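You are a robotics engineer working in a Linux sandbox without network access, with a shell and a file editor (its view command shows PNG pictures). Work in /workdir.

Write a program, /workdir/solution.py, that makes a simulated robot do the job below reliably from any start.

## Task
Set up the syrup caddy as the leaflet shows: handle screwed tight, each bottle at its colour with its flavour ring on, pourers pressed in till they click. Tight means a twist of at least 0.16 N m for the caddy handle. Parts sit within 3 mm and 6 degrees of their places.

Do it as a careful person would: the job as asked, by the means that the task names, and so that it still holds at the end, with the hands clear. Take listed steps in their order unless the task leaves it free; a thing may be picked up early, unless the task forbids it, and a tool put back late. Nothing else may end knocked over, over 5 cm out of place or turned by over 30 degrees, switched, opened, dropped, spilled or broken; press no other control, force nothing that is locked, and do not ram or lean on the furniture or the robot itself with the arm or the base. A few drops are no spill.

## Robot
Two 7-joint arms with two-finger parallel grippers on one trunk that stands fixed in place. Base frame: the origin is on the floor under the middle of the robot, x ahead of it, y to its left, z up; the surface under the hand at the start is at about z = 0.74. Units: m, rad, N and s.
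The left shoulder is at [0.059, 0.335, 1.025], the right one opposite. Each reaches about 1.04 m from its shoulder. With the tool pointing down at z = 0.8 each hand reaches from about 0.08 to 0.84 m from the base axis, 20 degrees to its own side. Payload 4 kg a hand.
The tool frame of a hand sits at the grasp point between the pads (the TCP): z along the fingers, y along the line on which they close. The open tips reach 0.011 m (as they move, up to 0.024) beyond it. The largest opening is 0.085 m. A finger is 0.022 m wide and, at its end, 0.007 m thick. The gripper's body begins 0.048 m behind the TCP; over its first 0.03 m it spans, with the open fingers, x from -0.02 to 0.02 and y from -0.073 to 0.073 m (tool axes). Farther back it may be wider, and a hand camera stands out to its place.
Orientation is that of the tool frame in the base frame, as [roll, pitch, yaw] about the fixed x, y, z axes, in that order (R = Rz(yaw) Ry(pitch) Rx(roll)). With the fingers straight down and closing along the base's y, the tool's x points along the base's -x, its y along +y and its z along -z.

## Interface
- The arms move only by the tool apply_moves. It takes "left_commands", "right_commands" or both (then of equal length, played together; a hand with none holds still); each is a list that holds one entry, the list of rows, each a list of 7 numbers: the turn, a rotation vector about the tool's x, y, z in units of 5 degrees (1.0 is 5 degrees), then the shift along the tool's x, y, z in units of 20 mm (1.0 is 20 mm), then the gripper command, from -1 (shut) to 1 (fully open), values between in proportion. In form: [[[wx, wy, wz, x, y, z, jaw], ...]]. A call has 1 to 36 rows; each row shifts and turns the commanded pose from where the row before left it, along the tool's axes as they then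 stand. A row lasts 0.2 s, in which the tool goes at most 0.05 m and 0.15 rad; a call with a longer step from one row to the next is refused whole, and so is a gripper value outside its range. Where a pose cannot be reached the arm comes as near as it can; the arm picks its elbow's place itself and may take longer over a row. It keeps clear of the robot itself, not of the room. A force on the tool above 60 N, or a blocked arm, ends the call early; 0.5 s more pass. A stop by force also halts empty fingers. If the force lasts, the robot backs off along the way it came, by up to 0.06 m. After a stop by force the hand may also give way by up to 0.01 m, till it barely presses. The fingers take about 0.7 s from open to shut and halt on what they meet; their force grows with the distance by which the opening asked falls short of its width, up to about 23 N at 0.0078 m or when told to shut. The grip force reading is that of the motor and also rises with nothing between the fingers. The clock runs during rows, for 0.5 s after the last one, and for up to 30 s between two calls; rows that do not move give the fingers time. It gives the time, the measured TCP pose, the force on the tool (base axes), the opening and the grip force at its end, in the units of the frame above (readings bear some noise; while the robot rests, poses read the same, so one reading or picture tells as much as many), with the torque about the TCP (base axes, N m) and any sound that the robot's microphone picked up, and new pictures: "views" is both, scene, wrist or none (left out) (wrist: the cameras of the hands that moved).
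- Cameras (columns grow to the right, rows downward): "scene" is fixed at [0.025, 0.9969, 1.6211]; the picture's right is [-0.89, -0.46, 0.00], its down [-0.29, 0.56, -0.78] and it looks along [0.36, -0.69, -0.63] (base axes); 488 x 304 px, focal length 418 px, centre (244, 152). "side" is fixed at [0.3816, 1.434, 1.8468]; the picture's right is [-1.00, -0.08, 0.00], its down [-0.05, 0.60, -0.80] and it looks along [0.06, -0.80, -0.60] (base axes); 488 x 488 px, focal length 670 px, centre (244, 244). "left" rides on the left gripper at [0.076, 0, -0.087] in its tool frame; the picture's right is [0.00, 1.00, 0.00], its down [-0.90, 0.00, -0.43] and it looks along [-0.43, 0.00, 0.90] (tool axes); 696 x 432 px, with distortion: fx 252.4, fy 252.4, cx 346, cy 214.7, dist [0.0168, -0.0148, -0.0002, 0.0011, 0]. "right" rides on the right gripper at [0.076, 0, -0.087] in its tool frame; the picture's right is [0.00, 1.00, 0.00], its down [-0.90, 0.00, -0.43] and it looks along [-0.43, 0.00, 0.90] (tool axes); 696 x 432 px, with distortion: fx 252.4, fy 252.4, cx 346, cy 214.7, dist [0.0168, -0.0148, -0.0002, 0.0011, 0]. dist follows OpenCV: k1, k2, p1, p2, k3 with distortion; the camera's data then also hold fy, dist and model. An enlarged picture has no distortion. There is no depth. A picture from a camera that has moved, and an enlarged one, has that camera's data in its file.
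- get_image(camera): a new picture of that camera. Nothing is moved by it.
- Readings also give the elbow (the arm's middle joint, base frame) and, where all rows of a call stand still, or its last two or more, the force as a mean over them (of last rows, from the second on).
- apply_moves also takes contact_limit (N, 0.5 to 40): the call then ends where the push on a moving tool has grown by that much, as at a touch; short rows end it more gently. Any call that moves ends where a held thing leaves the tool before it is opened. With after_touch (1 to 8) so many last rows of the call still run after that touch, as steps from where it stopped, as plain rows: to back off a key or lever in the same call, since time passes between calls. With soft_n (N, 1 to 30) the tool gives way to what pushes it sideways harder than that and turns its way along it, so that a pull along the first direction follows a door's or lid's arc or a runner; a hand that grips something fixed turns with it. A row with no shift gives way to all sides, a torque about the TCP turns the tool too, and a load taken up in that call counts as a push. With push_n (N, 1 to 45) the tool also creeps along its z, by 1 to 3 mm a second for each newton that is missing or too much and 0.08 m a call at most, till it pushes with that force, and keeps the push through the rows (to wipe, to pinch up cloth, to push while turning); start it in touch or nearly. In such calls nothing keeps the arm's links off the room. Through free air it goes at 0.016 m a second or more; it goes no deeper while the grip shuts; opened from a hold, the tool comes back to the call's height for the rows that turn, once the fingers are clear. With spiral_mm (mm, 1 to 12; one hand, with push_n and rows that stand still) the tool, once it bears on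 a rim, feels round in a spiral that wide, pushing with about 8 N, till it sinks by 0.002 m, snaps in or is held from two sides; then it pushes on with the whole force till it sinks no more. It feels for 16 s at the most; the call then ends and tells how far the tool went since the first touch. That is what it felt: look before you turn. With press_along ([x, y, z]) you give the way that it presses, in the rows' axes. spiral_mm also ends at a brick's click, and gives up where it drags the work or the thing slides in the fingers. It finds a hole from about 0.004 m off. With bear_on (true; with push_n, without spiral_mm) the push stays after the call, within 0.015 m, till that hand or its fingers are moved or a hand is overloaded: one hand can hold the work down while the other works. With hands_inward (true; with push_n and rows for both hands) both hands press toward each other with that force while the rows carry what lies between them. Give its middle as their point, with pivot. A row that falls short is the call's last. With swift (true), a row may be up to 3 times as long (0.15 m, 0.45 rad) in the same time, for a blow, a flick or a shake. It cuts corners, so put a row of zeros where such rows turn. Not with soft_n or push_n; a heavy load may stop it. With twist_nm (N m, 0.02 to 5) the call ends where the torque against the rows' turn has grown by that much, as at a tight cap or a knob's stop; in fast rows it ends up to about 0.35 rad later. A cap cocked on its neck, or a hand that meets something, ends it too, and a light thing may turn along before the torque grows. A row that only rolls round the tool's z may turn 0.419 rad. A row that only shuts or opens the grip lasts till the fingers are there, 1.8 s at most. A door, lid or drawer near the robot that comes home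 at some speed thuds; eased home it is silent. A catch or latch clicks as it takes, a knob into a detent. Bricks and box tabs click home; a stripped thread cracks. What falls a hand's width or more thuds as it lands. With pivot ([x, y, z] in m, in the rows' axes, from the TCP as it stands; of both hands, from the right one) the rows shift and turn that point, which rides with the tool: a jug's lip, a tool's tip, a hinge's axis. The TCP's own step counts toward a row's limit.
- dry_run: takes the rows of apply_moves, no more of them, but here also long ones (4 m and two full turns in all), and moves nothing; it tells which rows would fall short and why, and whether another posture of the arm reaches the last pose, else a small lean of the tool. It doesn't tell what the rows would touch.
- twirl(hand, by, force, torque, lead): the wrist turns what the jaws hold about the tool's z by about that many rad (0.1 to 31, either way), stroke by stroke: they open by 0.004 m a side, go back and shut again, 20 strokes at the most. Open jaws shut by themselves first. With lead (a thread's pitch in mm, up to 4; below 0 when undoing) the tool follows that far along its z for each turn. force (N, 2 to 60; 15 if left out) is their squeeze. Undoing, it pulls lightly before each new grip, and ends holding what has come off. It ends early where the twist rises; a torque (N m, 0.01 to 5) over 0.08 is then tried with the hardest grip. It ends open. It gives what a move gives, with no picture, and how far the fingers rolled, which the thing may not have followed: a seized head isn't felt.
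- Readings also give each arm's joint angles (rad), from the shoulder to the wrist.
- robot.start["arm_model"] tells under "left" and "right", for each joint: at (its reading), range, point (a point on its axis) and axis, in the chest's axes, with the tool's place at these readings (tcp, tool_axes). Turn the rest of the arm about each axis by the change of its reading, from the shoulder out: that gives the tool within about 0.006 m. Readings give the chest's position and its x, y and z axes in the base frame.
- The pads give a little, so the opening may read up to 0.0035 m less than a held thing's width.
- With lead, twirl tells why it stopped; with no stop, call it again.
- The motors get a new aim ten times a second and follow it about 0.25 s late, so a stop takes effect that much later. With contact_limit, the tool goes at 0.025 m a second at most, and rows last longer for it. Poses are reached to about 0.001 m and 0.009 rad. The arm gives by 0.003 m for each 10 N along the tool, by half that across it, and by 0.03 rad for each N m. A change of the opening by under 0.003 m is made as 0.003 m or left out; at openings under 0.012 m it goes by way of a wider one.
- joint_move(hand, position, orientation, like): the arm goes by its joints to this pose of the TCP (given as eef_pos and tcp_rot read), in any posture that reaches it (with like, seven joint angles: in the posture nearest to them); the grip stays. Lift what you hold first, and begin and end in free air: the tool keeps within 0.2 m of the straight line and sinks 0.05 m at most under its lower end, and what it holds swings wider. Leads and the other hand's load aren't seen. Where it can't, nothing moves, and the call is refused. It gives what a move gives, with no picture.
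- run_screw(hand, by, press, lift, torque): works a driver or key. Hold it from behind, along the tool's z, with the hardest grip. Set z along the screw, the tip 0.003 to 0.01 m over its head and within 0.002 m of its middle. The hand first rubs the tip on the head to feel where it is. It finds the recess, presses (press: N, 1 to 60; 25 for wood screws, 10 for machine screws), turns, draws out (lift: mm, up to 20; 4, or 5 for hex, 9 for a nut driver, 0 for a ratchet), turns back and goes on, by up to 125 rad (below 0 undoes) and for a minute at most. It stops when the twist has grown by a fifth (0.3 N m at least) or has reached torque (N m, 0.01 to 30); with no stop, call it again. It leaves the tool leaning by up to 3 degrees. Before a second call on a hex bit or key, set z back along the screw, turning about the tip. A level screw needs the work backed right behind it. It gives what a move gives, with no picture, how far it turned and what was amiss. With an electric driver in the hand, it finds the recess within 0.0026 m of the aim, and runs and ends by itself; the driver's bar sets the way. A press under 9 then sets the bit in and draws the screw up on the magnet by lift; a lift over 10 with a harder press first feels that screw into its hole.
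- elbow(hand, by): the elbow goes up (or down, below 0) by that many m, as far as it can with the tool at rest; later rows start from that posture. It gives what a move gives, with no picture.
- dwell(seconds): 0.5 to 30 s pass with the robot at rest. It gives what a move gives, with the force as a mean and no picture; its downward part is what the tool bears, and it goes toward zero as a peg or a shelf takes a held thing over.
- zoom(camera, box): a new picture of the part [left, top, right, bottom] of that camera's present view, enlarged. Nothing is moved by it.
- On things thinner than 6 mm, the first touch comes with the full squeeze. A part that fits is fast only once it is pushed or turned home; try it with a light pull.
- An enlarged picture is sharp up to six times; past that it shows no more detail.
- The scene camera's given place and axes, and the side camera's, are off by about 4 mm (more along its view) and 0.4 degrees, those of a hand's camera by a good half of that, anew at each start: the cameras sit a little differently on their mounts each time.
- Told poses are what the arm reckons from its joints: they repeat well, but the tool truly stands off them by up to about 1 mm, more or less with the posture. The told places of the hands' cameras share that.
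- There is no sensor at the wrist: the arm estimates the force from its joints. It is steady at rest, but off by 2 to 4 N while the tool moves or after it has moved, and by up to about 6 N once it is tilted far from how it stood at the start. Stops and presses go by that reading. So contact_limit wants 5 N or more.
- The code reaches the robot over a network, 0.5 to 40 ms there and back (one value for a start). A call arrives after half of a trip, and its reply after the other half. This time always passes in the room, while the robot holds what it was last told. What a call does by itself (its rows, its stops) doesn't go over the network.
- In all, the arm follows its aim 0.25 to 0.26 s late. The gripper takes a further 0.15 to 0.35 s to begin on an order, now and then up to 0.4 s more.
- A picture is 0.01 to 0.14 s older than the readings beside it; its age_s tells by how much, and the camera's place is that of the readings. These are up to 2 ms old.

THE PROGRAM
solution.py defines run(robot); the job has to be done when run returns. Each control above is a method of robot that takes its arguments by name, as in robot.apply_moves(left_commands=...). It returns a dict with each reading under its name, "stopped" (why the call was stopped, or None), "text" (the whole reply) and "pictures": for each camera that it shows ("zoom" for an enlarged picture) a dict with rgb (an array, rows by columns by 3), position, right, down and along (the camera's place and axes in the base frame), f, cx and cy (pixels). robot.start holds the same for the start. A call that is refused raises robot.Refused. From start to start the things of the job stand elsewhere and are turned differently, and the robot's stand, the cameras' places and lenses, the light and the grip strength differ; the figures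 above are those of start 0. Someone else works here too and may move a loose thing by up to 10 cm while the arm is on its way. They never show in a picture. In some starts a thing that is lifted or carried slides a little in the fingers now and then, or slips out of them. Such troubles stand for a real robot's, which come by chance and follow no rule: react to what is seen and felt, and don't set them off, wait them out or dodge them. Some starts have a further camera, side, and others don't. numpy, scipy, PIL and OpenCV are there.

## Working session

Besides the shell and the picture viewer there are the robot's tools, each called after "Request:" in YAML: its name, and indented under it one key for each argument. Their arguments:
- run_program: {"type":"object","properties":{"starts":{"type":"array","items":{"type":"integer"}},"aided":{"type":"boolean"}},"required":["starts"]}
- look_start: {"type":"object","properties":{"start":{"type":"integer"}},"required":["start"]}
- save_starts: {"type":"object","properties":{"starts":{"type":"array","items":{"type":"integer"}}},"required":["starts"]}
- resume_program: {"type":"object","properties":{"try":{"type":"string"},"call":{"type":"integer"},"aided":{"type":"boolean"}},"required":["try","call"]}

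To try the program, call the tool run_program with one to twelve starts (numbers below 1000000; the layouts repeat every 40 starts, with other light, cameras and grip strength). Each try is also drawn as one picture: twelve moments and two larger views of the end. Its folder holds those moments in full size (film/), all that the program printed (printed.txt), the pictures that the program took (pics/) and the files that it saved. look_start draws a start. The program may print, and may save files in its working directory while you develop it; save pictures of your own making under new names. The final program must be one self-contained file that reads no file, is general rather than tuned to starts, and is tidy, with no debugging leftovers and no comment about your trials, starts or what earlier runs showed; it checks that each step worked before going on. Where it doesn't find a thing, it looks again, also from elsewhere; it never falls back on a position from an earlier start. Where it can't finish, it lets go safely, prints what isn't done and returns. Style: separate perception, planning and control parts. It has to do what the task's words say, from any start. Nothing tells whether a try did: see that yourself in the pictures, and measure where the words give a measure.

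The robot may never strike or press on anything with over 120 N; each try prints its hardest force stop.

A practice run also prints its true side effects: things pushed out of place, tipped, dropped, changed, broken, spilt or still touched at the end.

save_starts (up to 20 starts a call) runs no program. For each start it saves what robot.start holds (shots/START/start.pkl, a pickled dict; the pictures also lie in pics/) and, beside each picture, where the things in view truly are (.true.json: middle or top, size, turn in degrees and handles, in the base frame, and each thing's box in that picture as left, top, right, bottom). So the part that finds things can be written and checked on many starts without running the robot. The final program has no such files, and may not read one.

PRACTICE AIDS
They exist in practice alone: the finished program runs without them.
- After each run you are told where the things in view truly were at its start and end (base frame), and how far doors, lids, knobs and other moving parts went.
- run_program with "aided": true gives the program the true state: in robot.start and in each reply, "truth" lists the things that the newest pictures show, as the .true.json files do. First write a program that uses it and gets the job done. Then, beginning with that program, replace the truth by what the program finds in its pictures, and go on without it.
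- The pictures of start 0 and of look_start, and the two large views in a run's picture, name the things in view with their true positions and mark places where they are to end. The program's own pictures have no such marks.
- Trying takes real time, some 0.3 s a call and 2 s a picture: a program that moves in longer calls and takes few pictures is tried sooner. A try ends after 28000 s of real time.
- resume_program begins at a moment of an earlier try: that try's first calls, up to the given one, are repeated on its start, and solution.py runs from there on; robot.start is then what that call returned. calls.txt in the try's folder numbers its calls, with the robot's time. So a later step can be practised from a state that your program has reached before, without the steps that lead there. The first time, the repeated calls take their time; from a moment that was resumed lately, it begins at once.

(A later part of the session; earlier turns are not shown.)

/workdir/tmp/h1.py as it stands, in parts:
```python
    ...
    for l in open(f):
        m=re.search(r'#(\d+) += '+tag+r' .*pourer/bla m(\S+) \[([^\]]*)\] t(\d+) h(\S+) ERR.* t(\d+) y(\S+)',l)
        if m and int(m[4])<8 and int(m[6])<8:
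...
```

```bash
cd /workdir; F() { sed 's/pourer\/bla//; s/{.contact_limit.: \([0-9]*\)}/c\1/; s/stopped in row [0-9]* ([a-z]* hand)://; s/Tz [-0-9.]* //; s/  */ /g' | cut -c1-160 | grep -v "route\|make_safe\|set_down"; }; awk '$1>1151 && $1<1260' runs/019_start37/log.txt | F | head -36; echo; grep -h "REFUSED" runs/019_*/log.txt | cut -c1-330; echo; awk '$1>1060 && $1<1330' runs/019_start11/log.txt | F | grep -v "followed board\|followed leaf"| head -50
```

```text
1151.4 #488 = _close_look pourer 4 m0.93 [0.5855 0.0888 0.8995] t0 h7 ERR[-1.5 -1.2 3.5] t0 y7 (1.5s)
1151.4 #488 > _finish_pourer pourer 4 -7.2
1151.4 #488 = twisting right h0.022 at [0.586 0.089 0.906] lean 0 cam-0.0 out [0. 0. 0.07] by -7 
1155.9 #491 = followed m0.86 [0.584 0.0885 0.8994] t0 h1 ERR[-3. -1.5 3.4] t0 y7 d[-1.5 -0.3 -0.1] 
1158.2 #492 . apply r c9 [0.5854 0.0889 0.9353] F [0.5, -1.2, 1.5] w 0.042 0.0 
1158.2 #493 = followed m0.78 [0.5841 0.0897 0.8993] t1 h2 ERR[-2.9 -0.3 3.3] t0 y7 d[ 0.1 1.2 -0.1] 
1160.9 #495 . apply r c7 [0.5843 0.0907 0.9061] F [0.1, -1.7, 0.0] w 0.042 0.1 
1161.6 #496 . apply r c7 [0.5843 0.0898 0.9064] F [-0.4, -2.0, -0.1] w 0.042 0.0 
1171.3 #499 . apply r c26 [0.5863 0.0908 0.9052] F [-0.2, -1.9, 2.1] w 0.03 32.9 heard: snap | touch
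1173.7 #501 > _advance =================== pourer mint
1187.8 #506 = _close_look pourer 4 m0.59 [0.5845 0.0883 0.9021] t2 h-18 ERR[-2.5 -1.7 7.1] t0 y-1 (1.5s)
1187.8 #506 > _finish_pourer pourer 4 17.9
1187.8 #506 = twisting right h0.022 at [0.584 0.087 0.909] lean 0 cam+0.0 out [0. 0. 0.07] by 18 
1192.5 #509 = followed m0.77 [0.5842 0.0904 0.9021] t2 h-15 ERR[-2.8 0.4 7.1] t0 y-1 d[-0.3 2.1 -0. ] 
1194.8 #510 . apply r c9 [0.5837 0.087 0.9397] F [0.4, -2.0, 1.6] w 0.0417 0.1 
1194.8 #511 = followed m0.69 [0.5846 0.0916 0.9021] t2 h-16 ERR[-2.4 1.6 7.1] t0 y-1 d[0.3 1.3 0. ] 
1197.3 #513 . apply r c7 [0.5846 0.0905 0.9098] F [0.4, -1.9, 1.2] w 0.0417 0.1 
1200.4 #515 !! TROUBLE in _finish_pourer the fingers missed the pourer 4
1202.7 #516 . apply r c9 [0.5855 0.0907 0.9486] F [-0.3, -1.6, 0.6] w 0.042 0.1 
1203.6 #517 > _advance =================== pourer mint
1216.5 #521 = _close_look pourer 4 m0.86 [0.5834 0.091 0.902 ] t3 h-10 ERR[-2.6 0. 7. ] t0 y0 (1.2s)
1216.5 #521 > _finish_pourer pourer 4 9.6
1216.5 #521 = twisting left h0.022 at [0.582 0.089 0.909] lean 0 cam+0.0 out [0. 0. 0.07] by 10 
1225.4 #525 = followed m0.41 [0.5867 0.0918 0.902 ] t3 h-12 ERR[0.7 0.8 7. ] t0 y0 d[3.2 0.8 0. ] 
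1227.6 #526 . apply l c9 [0.5824 0.0899 0.939 ] F [0.1, -1.6, 1.3] w 0.042 0.1 
1227.6 #527 = followed m0.51 [0.586 0.0894 0.902 ] t4 h-17 ERR[ 0. -1.6 7. ] t0 y0 d[-0.8 -2.4 0. ] 
1230.4 #529 . apply l c7 [0.5852 0.0873 0.909 ] F [1.4, -0.9, 2.5] w 0.042 0.0 
1235.7 #535 . apply l c14 [0.5854 0.0881 0.9161] F [6.9, 0.2, 44.2] w 0.0156 31.5 
1235.7 #535 !! TROUBLE in slide the hand was held up on its way
1240.7 #538 . apply l c9 [0.5738 0.0899 0.9191] F [1.5, -1.4, 0.5] w 0.0264 0.1 the held thing left the tool
1241.8 #539 > _advance =================== pourer mint
1247.8 #544 = _close_look pourer 4 m0.92 [0.5881 0.0906 0.8948] t0 h7 ERR[ 1.1 0.6 -0.2] t0 y5 (1.4s)
1247.8 #544 > _finish_pourer pourer 4 -6.5
1247.8 #544 = twisting left h0.022 at [0.59 0.094 0.901] lean 10 cam+0.2 out [0. 0.017 0.066] by -7 
1253.8 #547 = followed m0.92 [0.5881 0.0908 0.8948] t0 h6 ERR[ 1.1 0.8 -0.2] t0 y5 d[-0.1 0.1 0. ] 
1256.1 #548 . apply l c9 [0.5907 0.0938 0.931 ] F [-0.6, -2.2, 0.2] w 0.0417 0.0 

 992.7 #418    REFUSED joint_move {'hand': 'right', 'position': [0.6299423739310048, 0.04409350072231211, 0.9406563308015967], 'like': [0.37901523257845143, 0.6410413787681034, -0.010537300278401713, 1.7918173371920307, 1.2528622633712132, -0.45474296021857896, -0.8618005238568008], 'orientation': [3.132675869859978, -0.93970473
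 999.2 #423    REFUSED joint_move {'hand': 'right', 'position': [0.6336383911197855, 0.05447116460246545, 0.9532521402100904], 'like': [0.5948089240475887, 0.7086584850265875, -0.000842544581756073, 1.2062517608641972, 0.0222063716621999, 0.8259123837901802, -0.022692757936368487], 'orientation': [3.129062068755162, -0.400927421
1294.2 #547    REFUSED joint_move {'hand': 'right', 'position': [0.4824596089542714, -0.1459210246504694, 0.9690514383490586], 'like': [-0.8546136727898654, 0.501273733978421, -1.2779499268408867, 2.2489089316082485, 0.9960382709604475, 0.09353698445562747, 0.8530987053329915], 'orientation': [2.4077708191406795, -0.238548834070
 399.4 #101    REFUSED joint_move {'hand': 'right', 'position': [0.41074617793332546, 0.04275383817488143, 0.8777933769123294], 'like': [0.4561158474872607, 0.5442020967567128, -0.03162363658902762, 2.187831290704758, 1.320975725935476, -0.5764631225128966, -0.5710721509146378], 'orientation': [-3.1406971823163903, -0.7860926471
1598.3 #704    REFUSED joint_move {'hand': 'right', 'position': [0.48113161843664054, -0.06146810948331605, 0.9491019616909351], 'like': [0.08676063032625353, 0.4607200435717131, -0.021082514557614864, 2.297542760705056, 1.2558951609397855, -0.847726939453327, -0.4293874287554976], 'orientation': [-3.135737987267182, -1.02376061
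 521.7 #166    REFUSED joint_move {'hand': 'right', 'position': [0.2812230037348762, 0.020060668559084338, 0.8552146598552709], 'like': [1.69570209786932, 0.7933854296441445, -0.0077881064038811815, 2.184719202407537, -1.7830854517952062, -1.0802652123514054, 0.1834423168150131], 'orientation': [3.1415926535766374, -1.0474667946
 524.2 #167    REFUSED joint_move {'hand': 'right', 'position': [0.2812230037348762, 0.020060668559084338, 0.8552146598552709], 'like': [1.69570209786932, 0.7933854296441445, -0.0077881064038811815, 2.184719202407537, -1.7830854517952062, -1.0802652123514054, 0.1834423168150131], 'orientation': [3.1415926535766374, -1.0474667946
 525.8 #168    REFUSED joint_move {'hand': 'right', 'position': [0.2812230037348762, 0.020060668559084338, 0.8552146598552709], 'like': [1.69570209786932, 0.7933854296441445, -0.0077881064038811815, 2.184719202407537, -1.7830854517952062, -1.0802652123514054, 0.1834423168150131], 'orientation': [3.1415926535766374, -1.0474667946
 555.6 #183    REFUSED joint_move {'hand': 'right', 'position': [0.16020357026025822, 0.12231431417193339, 0.9645261716856435], 'like': [1.4689605505981485, 0.14958467228870206, 0.16331487661864055, 2.2105939264068843, -0.3734621361699895, 0.18559178703759877, 0.7776488029556414], 'orientation': [2.90198397699175, -0.56795253699

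1074.8 #448 = refound m0.57 [ 0.7868 -0.2531 0.7514] t91 h29 ERR[-1.2 -1.1 -2.6] t95 y31 
1074.8 #448 = _close_look pourer 1 m0.63 [ 0.7864 -0.2537 0.75 ] t94 h28 ERR[-1.6 -1.7 -4. ] t95 y31 (2.2s)
1074.8 #448 = transfer right h0.022 at [ 0.774 -0.256 0.773] lean 11 cam+0.1 out [0. 0. 0.04] -> caddy [ 0.587 -0.143 0.862] 
1074.8 #448 > pick pourer 1
1082.2 #451 = followed m0.66 [ 0.7899 -0.2517 0.75 ] t95 h28 ERR[ 1.9 0.3 -4. ] t95 y31 d[3.6 1.9 0. ] 
1085.5 #453 . apply r c7 [ 0.7771 -0.2536 0.7726] F [0.5, -1.1, -0.7] w 0.0416 0.0 
1088.6 #455 MOVED syrup caddy leaflet [ 0.886 -0.029 0.873] -> [ 0.879 -0.025 0.873] tilt 0
1088.6 #456 = fit_held m0.85 [ 0.7893 -0.2518 0.7927] t96 h28 ERR[ 1.3 0.2 -1.3] t96 y30 d[ 0.7 0.1 -3.3] 1.9deg 
1088.6 #456 > put 
1088.6 #456 = placing right h0.022 at [ 0.588 -0.163 0.884] lean 92 cam-1.0 out [0. 0. 0.039] 
1098.4 #460 = fit_held m0.79 [ 0.5875 -0.144 0.9366] t0 h80 ERR[-0.5 1. 1.6] t2 y68 d[-0.5 -0.1 -0.3] 0.2deg 
1098.4 #461 = followed caddy/lab m0.00 [ 0.5794 -0.0475 0.7644] t0 h0 ERR[-0.6 2.5 2.4] t0 y0 d[0. 0. 0.] 
1098.4 #461 > look_round [ 0.5864 -0.0475 0.7723]
1113.7 #466 = followed caddy/lab m0.87 [ 0.5802 -0.0505 0.764 ] t0 h0 ERR[ 0.2 -0.5 2. ] t0 y0 d[ 0.8 -3. -0.4] 
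1113.7 #466 = placing right h0.022 at [ 0.585 -0.165 0.883] lean 92 cam-1.0 out [0. 0. 0.039] 
1126.5 #469 = fit_held m0.86 [ 0.5876 -0.147 0.9352] t1 h70 ERR[-0.4 0. 0.2] t2 y58 d[ 1.3 -0.1 -1.2] 0.9deg 
1126.5 #470 = followed caddy/lab m0.00 [ 0.5802 -0.0505 0.764 ] t0 h0 ERR[ 0.2 -0.5 2. ] t0 y0 d[0. 0. 0.] 
1126.5 #470 > look_round [ 0.5872 -0.0505 0.772 ]
1142.3 #475 = followed caddy/lab m0.87 [ 0.5803 -0.0506 0.7636] t0 h0 ERR[ 0.3 -0.6 1.6] t0 y0 d[ 0.1 -0.1 -0.3] 
1142.3 #475 = placing right h0.022 at [ 0.585 -0.165 0.884] lean 92 cam-1.0 out [0. 0. 0.039] 
1155.2 #478 = fit_held m0.85 [ 0.5875 -0.1473 0.9351] t0 h70 ERR[-0.5 -0.3 0.1] t1 y58 d[ 0.6 0.1 -0.5] 0.2deg 
1155.2 #479 = followed caddy/lab m0.00 [ 0.5803 -0.0506 0.7636] t0 h0 ERR[ 0.3 -0.6 1.6] t0 y0 d[0. 0. 0.] 
1155.2 #479 > look_round [ 0.5874 -0.0506 0.7716]
1170.8 #484 = followed caddy/lab m0.87 [ 0.5804 -0.0507 0.7633] t0 h0 ERR[ 0.4 -0.7 1.3] t0 y0 d[ 0. -0.1 -0.3] 
1170.8 #484 = placing right h0.022 at [ 0.585 -0.164 0.884] lean 92 cam-1.0 out [0. 0. 0.039] 
1183.7 #487 = fit_held m0.86 [ 0.5879 -0.1472 0.9357] t0 h70 ERR[-0.1 -0.2 -0.3] t1 y58 d[ 0.4 -0. -0.4] 0.1deg 
1183.7 #488 = followed caddy/lab m0.00 [ 0.5804 -0.0507 0.7633] t0 h0 ERR[ 0.4 -0.7 1.3] t0 y0 d[0. 0. 0.] 
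1183.7 #488 > look_round [ 0.5874 -0.0507 0.7713]
1199.5 #493 = followed caddy/lab m0.87 [ 0.5804 -0.0505 0.763 ] t0 h0 ERR[ 0.4 -0.5 1. ] t0 y0 d[-0. 0.2 -0.3] 
1199.5 #493 !! TROUBLE in put no way was found to put the pourer 1 in its place
1199.5 #493 = placing right h0.022 at [ 0.408 -0.2 0.773] lean 3 cam-0.0 out [0. 0. 0.022] 
1199.5 #493 > put 
1199.5 #493 = placing right h0.022 at [ 0.408 -0.2 0.773] lean 3 cam-0.0 out [0. 0. 0.022] 
1209.6 #496 = fit_held m0.55 [ 0.3965 -0.2015 0.7734] t97 h-179 ERR[ 1.5 -1.5 -3.6] t89 y179 d[ 0.3 0.6 -0.3] 7.1deg 
1210.8 #497 . apply r c9 [ 0.4099 -0.2 0.788 ] F [1.3, -0.3, -0.7] w 0.03 33.3 
1210.8 #498 = fit_held m0.72 [ 0.3953 -0.2019 0.7688] t87 h180 ERR[ 0.3 -1.9 -2.2] t83 y176 d[-0.4 0.8 1.1] 3.4deg 
1211.9 #499 . apply r c7 [ 0.4096 -0.1982 0.7816] F [0.5, -0.6, -0.2] w 0.03 33.8 
1212.6 #500 . apply r c7 [ 0.4098 -0.1981 0.7807] F [0.4, -0.7, -0.2] w 0.03 33.5 
1213.3 #501 . apply r c7 [ 0.4094 -0.1992 0.7805] F [0.4, -0.5, -0.1] w 0.03 33.6 
1215.2 #502 . apply r c7 [ 0.4099 -0.1989 0.7736] F [0.1, -1.0, 1.4] w 0.03 33.7 touch
1215.2 #502 = _lower -1.2 mm 
1217.6 #504 > _advance =================== pourer cherry
1235.9 #508 = _close_look pourer 1 m0.82 [ 0.3905 -0.2019 0.7491] t113 h177 ERR[ 0.5 0.1 -0.9] t113 y192 
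1235.9 #508 = transfer left h0.022 at [ 0.397 -0.202 0.77 ] lean 23 cam-0.4 out [0. 0. 0.04] -> caddy [ 0.588 -0.146 0.86 ] (1.1s)
1235.9 #508 > pick pourer 1
1246.6 #513 = followed m0.86 [ 0.3912 -0.2017 0.7492] t113 h177 ERR[ 1.2 0.3 -0.8] t113 y192 d[0.7 0.2 0.1] 
1251.1 #517 . apply l c7 [ 0.3981 -0.2013 0.7707] F [2.5, 1.9, 1.6] w 0.0412 0.1 
1251.8 #518 . apply l c7 [ 0.3977 -0.2021 0.7707] F [1.8, 1.6, 1.2] w 0.0412 0.0 
1254.6 #521 = fit_held m0.87 [ 0.3899 -0.2013 0.7902] t113 h177 ERR[ 0.9 -0.3 0.2] t113 y192 d[ 0.4 0. -1.2] 0.2deg 
1254.6 #521 > put 
```

```bash
cd /workdir && wc -l src/*.py && cat src/00_head.py src/10_shapes.py src/11_things.py
```

```text
    99 src/00_head.py
   173 src/10_shapes.py
   128 src/11_things.py
   259 src/20_view.py
   198 src/21_find.py
    82 src/22_scene.py
    81 src/30_arm.py
   169 src/31_space.py
   224 src/32_plan.py
   212 src/40_hand.py
   145 src/41_scout.py
   180 src/42_handler.py
   213 src/50_job.py
  2163 total
"""Set up the syrup caddy: handle, bottles, flavour rings, pourers."""
import contextlib
import copy
import functools
import itertools
import re
from dataclasses import dataclass

import cv2
import numpy as np
from scipy.sparse.csgraph import dijkstra
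from scipy.spatial.transform import Rotation


# ======================================================================================
# Geometry
# ======================================================================================

X, Y, Z = np.eye(3)
DOWN = np.diag([-1.0, 1.0, -1.0])
TABLE_Z = 0.74
rad = np.radians


def unit(v):
    v = np.asarray(v, float)
    return v / np.maximum(np.linalg.norm(v, axis=-1, keepdims=True), 1e-12)


def turn(vector):
    """Rotation matrices for rotation vectors of any leading shape."""
    vector = np.asarray(vector, float)
    return Rotation.from_rotvec(vector.reshape(-1, 3)).as_matrix().reshape(vector.shape + (3,))


def turn_vector(matrix):
    return Rotation.from_matrix(matrix.reshape(-1, 3, 3)).as_rotvec().reshape(matrix.shape[:-1])


def about(axis, angle):
    return turn(np.asarray(angle, float)[..., None] * axis)


def frame(position=(0.0, 0.0, 0.0), axes=np.eye(3)):
    """Homogeneous transforms from positions and rotation matrices."""
    position = np.asarray(position, float)
    out = np.zeros(np.broadcast_shapes(position.shape[:-1], axes.shape[:-2]) + (4, 4))
    out[..., :3, :3], out[..., :3, 3], out[..., 3, 3] = axes, position, 1.0
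    return out


def inverse(pose):
    axes = np.swapaxes(pose[..., :3, :3], -1, -2)
    return frame(-(axes @ pose[..., :3, 3:])[..., 0], axes)


def place(pose, points):
    """Points given in a frame, in that frame's parent."""
    points = np.asarray(points, float)
    if points.ndim == 1:
        return pose[..., :3, :3] @ points + pose[..., :3, 3]
    return points @ np.swapaxes(pose[..., :3, :3], -1, -2) + pose[..., None, :3, 3]


def shifted(pose, offset):
    return frame(pose[..., :3, 3] + offset, pose[..., :3, :3])


def swing_to(start, end):
    """The shortest rotation that takes one direction to another."""
    axis = np.cross(start, end)
    return turn(unit(axis) * np.arctan2(np.linalg.norm(axis), np.dot(start, end)))


def wrapped(angle):
    return (angle + np.pi) % (2 * np.pi) - np.pi


def tilt_of(pose):
    return np.arccos(np.clip(pose[..., 2, 2], -1.0, 1.0))


def ramp(value, zero, one):
    return np.clip((value - zero) / (one - zero), 0, 1)


def heading_of(vector):
    return np.arctan2(vector[..., 1], vector[..., 0])


def lattice(reach, step, heights=(0.0,)):
    xs, ys = (np.arange(-int(r / step + 0.5), int(r / step + 0.5) + 1) * step for r in np.broadcast_to(reach, 2))
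    return np.array(list(itertools.product(xs, ys, heights)))


def gap(a, b):
    """Distance and angle between two poses."""
    angle = np.linalg.norm(turn_vector(a[:3, :3].T @ b[:3, :3]))
    return np.linalg.norm(a[:3, 3] - b[:3, 3]), angle


class Solid:
    """A union of boxes and of (hollow) cones, each with a paint.

    A size is (half x, half y, half z, unused) for a box and (bottom radius, top radius,
    half height, bore radius) for a cone.  A style says which outlines a block shows: "full",
    "sides" (no rims), "top" (sides and upper rim), "line" (one bright thin circle) or "none".
    """

    def __init__(self, frames, sizes, cones, paints, styles):
        self.frames, self.sizes = np.asarray(frames, float), np.asarray(sizes, float)
        self.cones, self.paints, self.styles = np.asarray(cones), np.asarray(paints), np.asarray(styles)
        self.fields = self.frames, self.sizes, self.cones, self.paints, self.styles
        self.centres = self.frames[:, :3, 3]
        self.bounds = np.linalg.norm(self.sizes[:, :3], axis=1)

    @staticmethod
    def union(solids):
        return Solid(*(np.concatenate(column) for column in zip(*(s.fields for s in solids))))

    def at(self, pose):
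        return Solid(pose @ self.frames, *self.fields[1:])

    def only(self, chosen):
        return Solid(*(column[chosen] for column in self.fields))

    def _local(self, points):
        return (points - self.centres[:, None]) @ self.frames[:, :3, :3]

    def _distances(self, x, y, z):
        a, b, half, bore = self.sizes.T[:, :, None]
        cones, radius = self.cones[:, None], np.sqrt(x * x + y * y)
        wall = (a + b) / 2 + (b - a) / 2 * np.clip(z / half, -1, 1)
        u = np.where(cones, radius - wall, np.abs(x) - a)
        v = np.where(cones, bore - radius, np.abs(y) - b)
        w = np.abs(z) - half
        outside = np.sqrt(np.maximum(u, 0) ** 2 + np.maximum(v, 0) ** 2 + np.maximum(w, 0) ** 2)
        return outside + np.minimum(np.maximum(np.maximum(u, v), w), 0)

    def distances(self, points):
        """Signed distances, blocks by points."""
        return self._distances(*np.moveaxis(self._local(points), -1, 0))

    def least_gaps(self, balls, cap):
        """For sets of balls (sets, balls, x y z radius): how near each set comes, up to a cap."""
        half = np.where(self.cones[:, None], self.sizes[:, :2].max(1, keepdims=True), self.sizes[:, :2])
        extents = (np.abs(self.frames[:, :3, :3]) @ np.c_[half, self.sizes[:, 2]][..., None])[..., 0]
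        low, high = (self.centres - extents).min(0), (self.centres + extents).max(0)
        near = True
        for axis in range(3):
            near = near & (np.abs(balls[..., axis] - (low + high)[axis] / 2) - balls[..., 3]
                           < (high - low)[axis] / 2 + cap)
        gaps = np.full(balls.shape[:2], cap)
        if near.any():
            gaps[near] = self.distances(balls[near][:, :3]).min(0) - balls[near][:, 3]
        return np.minimum(gaps.min(1), cap)

    def first_hits(self, eye, rays):
        """For unit rays from an eye: how far they get, and the paint that they meet."""
        if not len(self.sizes):
            return np.full(len(rays), np.inf), np.full(len(rays), "")
        ox, oy, oz = np.moveaxis(self._local(eye[None]), -1, 0)
        dx, dy, dz = np.moveaxis(rays @ self.frames[:, :3, :3] + 1e-12, -1, 0)
        a, b, half, bore = self.sizes.T[:, :, None]
        slope, reach = (b - a) / (2 * half), []
        for radius, growth, origin, step, size in (((a + b) / 2 + slope * oz, slope * dz, ox, dx, a),
                                                   (bore, 0.0, oy, dy, b)):
            p = dx * dx + dy * dy - growth * growth + 1e-15
            q = ox * dx + oy * dy - radius * growth
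            root = np.sqrt(np.maximum(q * q - p * (ox * ox + oy * oy - radius * radius), 0))
            reach += [np.where(self.cones[:, None], (s * root - q) / p, (s * size - origin) / step)
                      for s in (-1, 1)]
        reach = np.array(reach + [(s * half - oz) / dz for s in (-1, 1)])
        met = (self._distances(ox + reach * dx, oy + reach * dy, oz + reach * dz) < 1e-6) & (reach > 0)
        reach = np.where(met, reach, np.inf).min(0)
        return reach.min(0), np.where(np.isfinite(reach.min(0)), self.paints[reach.argmin(0)], "")

    def surface(self, spacing):
        """Points on the outer faces."""
        found = []
        for pose, (a, b, half, _), is_cone in zip(self.frames, self.sizes, self.cones):
            if is_cone:
                angles = np.linspace(0, 2 * np.pi, max(6, int(7 * max(a, b) / spacing)), endpoint=False)
                z, angles = (g.ravel() for g in np.meshgrid(spread(half, spacing), angles))
                radius = (a + b) / 2 + (b - a) / 2 * z / half
                points = np.c_[radius * np.cos(angles), radius * np.sin(angles), z]
            else:
                points = np.array(list(itertools.product(*(spread(s, spacing) for s in (a, b, half)))))
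                points = points[np.isclose(np.abs(points), (a, b, half)).any(1)]
            found.append(place(pose, points))
        return np.concatenate(found)


def spread(half, spacing):
    return np.linspace(-half, half, max(2, int(round(2 * half / spacing)) + 1))


def between(half, spacing):
    steps = spread(half, spacing)
    return (steps[1:] + steps[:-1]) / 2


def box(xs, ys, zs, paint, style="full"):
    corners = np.array([xs, ys, zs], float)
    return Solid([frame(corners.mean(1))], [[*np.ptp(corners, axis=1) / 2, 0]], [False], [paint], [style])


def rod(start, end, radii, paint, style="full", bore=-1.0):
    line = np.subtract(end, start)
    pose = frame(np.add(start, end) / 2, swing_to(Z, unit(line)))
    sizes = [*np.broadcast_to(radii, 2), np.linalg.norm(line) / 2, bore]
    return Solid([pose], [sizes], [True], [paint], [style])


def cone(low, high, radii, paint, style="full", bore=-1.0, at=(0.0, 0.0)):
    return rod((*at, low), (*at, high), radii, paint, style, bore)


EDGE, LINE, FILL = range(3)


class Model:
    """The shape of a thing, the paint by which it is told, and samples of its looks."""

    def __init__(self, kind, blocks, tone, spacing, middle=0.0):
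        self.kind, self.tone, self.solid = kind, tone, Solid.union(blocks)
        self.middle, self.skin = middle * Z, self.solid.surface(2 * spacing)
        self.hull = self.solid.only(np.isin(self.solid.paints, ("syrup",), invert=True)).surface(0.008)
        self.radius = np.linalg.norm(self.skin - self.middle, axis=1).max()
        marks, sides = [], []
        for index, (pose, size, is_cone, paint, style) in enumerate(zip(*self.solid.fields)):
            sample = self._cone_marks if is_cone else self._box_marks
            marks += [(*place(pose, point), *pose[:3, :3] @ way, index, role)
                      for point, way, role in sample(size, style, spacing, paint == tone)]
            if is_cone and style in ("full", "top", "sides"):
                sides += [(index, z, side) for side in (-1, 1) for z in between(size[2], spacing)]
        self.marks, self.sides = np.array(marks), np.array(sides).reshape(-1, 3)

    @staticmethod
    def _cone_marks(size, style, spacing, toned):
        a, b, half, bore = size
        rims = {"top": [(b, half)], "full": [(a, -half), (b, half), (bore, -half), (bore, half)]}
        circles = [(*rim, EDGE) for rim in rims.get(style, [])] + [(a, 0.0, LINE)] * (style == "line")
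        if toned and style in ("full", "sides"):
            circles += [((a + b) / 2, z, FILL) for z in between(half, 4 * spacing)]
            circles += [((r + max(bore, 0)) / 2, z, FILL) for r, z in ((a, -half), (b, half))]
        for radius, z, role in circles:
            step = spacing * (2 if role == FILL else 1)
            for angle in np.arange(0.1, 2 * np.pi, step / radius) if radius > 0 else ():
                way = np.array([np.cos(angle), np.sin(angle), 0.0])
                yield radius * way + z * Z, np.cross(Z, way), role

    @staticmethod
    def _box_marks(size, style, spacing, _):
        for axis, u, v in itertools.product(range(3), (-1, 1), (-1, 1)):
            for along in between(size[axis], spacing) if style == "full" and size[axis] > spacing / 4 else ():
                point = np.roll([along, u * size[(axis + 1) % 3], v * size[(axis + 2) % 3]], axis)
                yield point, np.eye(3)[axis], EDGE

    def outline(self, eye):
        """Points, directions, blocks and roles of the samples for an eye, in the model's frame."""
        index, z, side = self.sides[:, 0].astype(int), self.sides[:, 1], self.sides[:, 2]
        poses, (a, b, half, _) = self.solid.frames[index], self.solid.sizes[index].T
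        local, slope = place(inverse(poses), eye), (b - a) / (2 * half)
        cosine = ((a + b) / 2 + slope * local[:, 2]) / (np.hypot(local[:, 0], local[:, 1]) + 1e-9)
        angle = heading_of(local) + side * np.arccos(np.clip(cosine, -1, 1))
        out = np.c_[np.cos(angle), np.sin(angle), 0 * angle]
        points = out * ((a + b) / 2 + slope * z)[:, None] + z[:, None] * Z
        points, ways = ((poses[:, :3, :3] @ v[..., None])[..., 0] for v in (points, out * slope[:, None] + Z))
        silhouettes = np.c_[points + poses[:, :3, 3], ways, index, np.full(len(index), EDGE)]
        rows = np.r_[self.marks, silhouettes[np.abs(cosine) < 1]]
        return rows[:, :3], rows[:, 3:6], rows[:, 6].astype(int), rows[:, 7].astype(int)


# ======================================================================================
# The things of the job (lengths in m; a part's frame is at its foot, z along its axis)
# ======================================================================================

FLAVOURS = ("grape", "mint", "lemon", "cherry")
CUP_PLACES = (0.096, 0.040, -0.040, -0.096)
CUP_FLOOR, CUP_RIM, STUD_TOP = 0.020, 0.044, 0.032
BOTTLE_TOP, RING_SEAT, STEM = 0.116, 0.0825, 0.017
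BOARD_TOP = 0.011
HOLDERS = [(0.055, y) for y in (-0.081, -0.027, 0.027, 0.081)]
SPOUT = [(0.0, 0.0, 0.034), (-0.0004, 0.0, 0.052), (-0.0039, 0.0, 0.0625), (-0.009, 0.0, 0.0712)]


def bottle_model(flavour):
    blocks = [cone(0.0, 0.0785, 0.022, "glass", "sides"),
              cone(0.0785, RING_SEAT, (0.022, 0.0135), "glass", "none"),
              cone(RING_SEAT, BOTTLE_TOP - 0.001, 0.0123, "glass", "sides", bore=0.0085),
              cone(BOTTLE_TOP - 0.001, BOTTLE_TOP, (0.0123, 0.0115), "glass", "top", bore=0.0085),
              cone(0.0028, 0.079, 0.0198, "syrup"),
              cone(0.066, 0.0775, 0.0218, "syrup", "none"),
              cone(0.0265, 0.0677, 0.0223, flavour, "sides"),
              cone(0.0282, 0.0292, 0.0224, flavour, "line"),
              cone(0.0650, 0.0660, 0.0224, flavour, "line")]
    return Model("bottle", blocks, flavour, 0.003, 0.048)


def ring_model(flavour):
    return Model("ring", [cone(0.0, 0.015, 0.0205, flavour, bore=0.013)], flavour, 0.0025, 0.0075)


def pourer_model(with_tip):
    body = [cone(0.0, 0.0014, (0.0063, 0.0077), "black"),
            cone(0.0014, STEM, 0.0077, "black", "sides"),
            cone(STEM, 0.0272, 0.0148, "black"),
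            cone(0.0272, 0.029, (0.0148, 0.0122), "black", "sides"),
            cone(0.029, 0.034, (0.012, 0.0042), "steel"),
            rod(SPOUT[0], SPOUT[1], (0.0042, 0.0036), "steel", "sides")]
    tip = [rod(SPOUT[1], SPOUT[2], (0.0036, 0.003), "steel", "sides"),
           rod(SPOUT[2], SPOUT[3], (0.003, 0.0025), "steel", "top")]
    return Model("pourer", body + tip * with_tip, "black", 0.002, 0.022)


def handle_model():
    """The foot counts threefold in a fit: it is small, and it is what has to meet the stud."""
    foot = cone(0.0, 0.0105, 0.011, "steel")
    blocks = [cone(0.0105, 0.015, (0.011, 0.007), "steel", "sides"),
              cone(0.015, 0.126, 0.005, "steel", "sides"),
              cone(0.126, 0.132, (0.011, 0.0155), "brown", "sides"),
              cone(0.132, 0.153, 0.0155, "brown", "sides"),
              cone(0.153, 0.160, (0.0155, 0.011), "brown")]
    return Model("handle", [foot] * 3 + blocks, "brown", 0.003, 0.143)


def caddy_model():
    """Its frame is on the table under the stud; the labels lie toward -x."""
    blocks = [box((-0.05, 0.036), (-0.126, 0.126), (0.0, 0.0185), "wood"),
              cone(0.0185, STUD_TOP, 0.003, "steel")]
    for y in CUP_PLACES:
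        blocks += [cone(0.0185, CUP_RIM, 0.0256, "steel", "none", 0.0228, (0.0, y)),
                   cone(CUP_RIM, CUP_RIM + 0.0001, 0.0248, "steel", "line", 0.0245, (0.0, y)),
                   box((-0.045, -0.030), (y - 0.0237, y + 0.0237), (0.0185, 0.0187), "label")]
    return Model("caddy", blocks, "label", 0.005, 0.03)


def board_model(with_holders):
    fittings = [cone(BOARD_TOP, 0.029, 0.0125, "tan", bore=0.0085, at=at) for at in HOLDERS]
    fittings = fittings if with_holders else [cone(BOARD_TOP, 0.025, 0.0025, "steel", "none")]
    return Model("board", [box((-0.1, 0.1), (-0.105, 0.105), (0.0, BOARD_TOP), "wood")] + fittings, "wood", 0.008)


def leaflet_model():
    """Its frame is at the middle of its lower edge; it leans back on a prop."""
    sheet = box((0.0, 0.002), (-0.21, 0.21), (0.0, 0.297), "white").at(frame(axes=about(Y, rad(27))))
    return Model("leaflet", [sheet, box((0.02, 0.19), (-0.21, 0.21), (0.0, 0.03), "white", "none")], "white", 0.012)


BOTTLES = {flavour: bottle_model(flavour) for flavour in FLAVOURS}
RINGS = {flavour: ring_model(flavour) for flavour in FLAVOURS}
POURER, POURER_BODY = pourer_model(True), pourer_model(False)
HANDLE, CADDY, LEAFLET = handle_model(), caddy_model(), leaflet_model()
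BOTTLE_BOARD, POURER_BOARD = board_model(False), board_model(True)


@dataclass(eq=False)
class Thing:
    """A thing on the table, and how well its model matched the pictures (0 to 1)."""

    model: Model
    pose: np.ndarray
    match: float = 0.0

    @property
    def solid(self):
        return self.model.solid.at(self.pose)

    @property
    def middle(self):
        return place(self.pose, self.model.middle)


# Edges of one pad of the open hand in the tool frame: start, end, and the way to the darker side.
PAD_EDGES = [((0.011, 0.0439, -0.0253), (0.011, 0.0439, 0.007), -Y),
             ((0.011, 0.049, -0.0253), (0.011, 0.049, -0.001), Y),
             ((0.011, 0.0439, -0.0263), (0.011, 0.049, -0.0263), -Z),
             ((-0.011, 0.0425, -0.0253), (-0.011, 0.0425, 0.006), X),
             ((-0.006, 0.0425, 0.011), (0.006, 0.0425, 0.011), -Z)]


def tip_depth(opening):
    """How far the finger tips reach beyond the TCP."""
    return np.sqrt(0.05715**2 - (opening / 2 - 0.0053) ** 2) - 0.03238


def gripper_blocks(opening):
    """Pads, finger backs, links and palm, in the tool frame."""
    half, tip = opening / 2, tip_depth(opening)
    blocks = [box((-0.02, 0.02), (-0.04, 0.04), (-0.08, -0.05), "hand", "none")]
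    for side in (-1, 1):
        blocks += [box((-0.011, 0.011), side * np.array([half, half + 0.007]), (tip - 0.0375, tip), "black"),
                   box((-0.008, 0.008), side * np.array([half + 0.007, half + 0.0135]),
                       (tip - 0.04, tip - 0.005), "black", "none"),
                   box((-0.0195, 0.0195), side * np.array([half, half + 0.032]),
                       (tip - 0.056, tip - 0.038), "black", "none"),
                   box((-0.0195, 0.0195), side * np.array([half, 0.06 + 0.3 * half]),
                       (-0.11, tip - 0.056), "hand", "none")]
    return blocks
```

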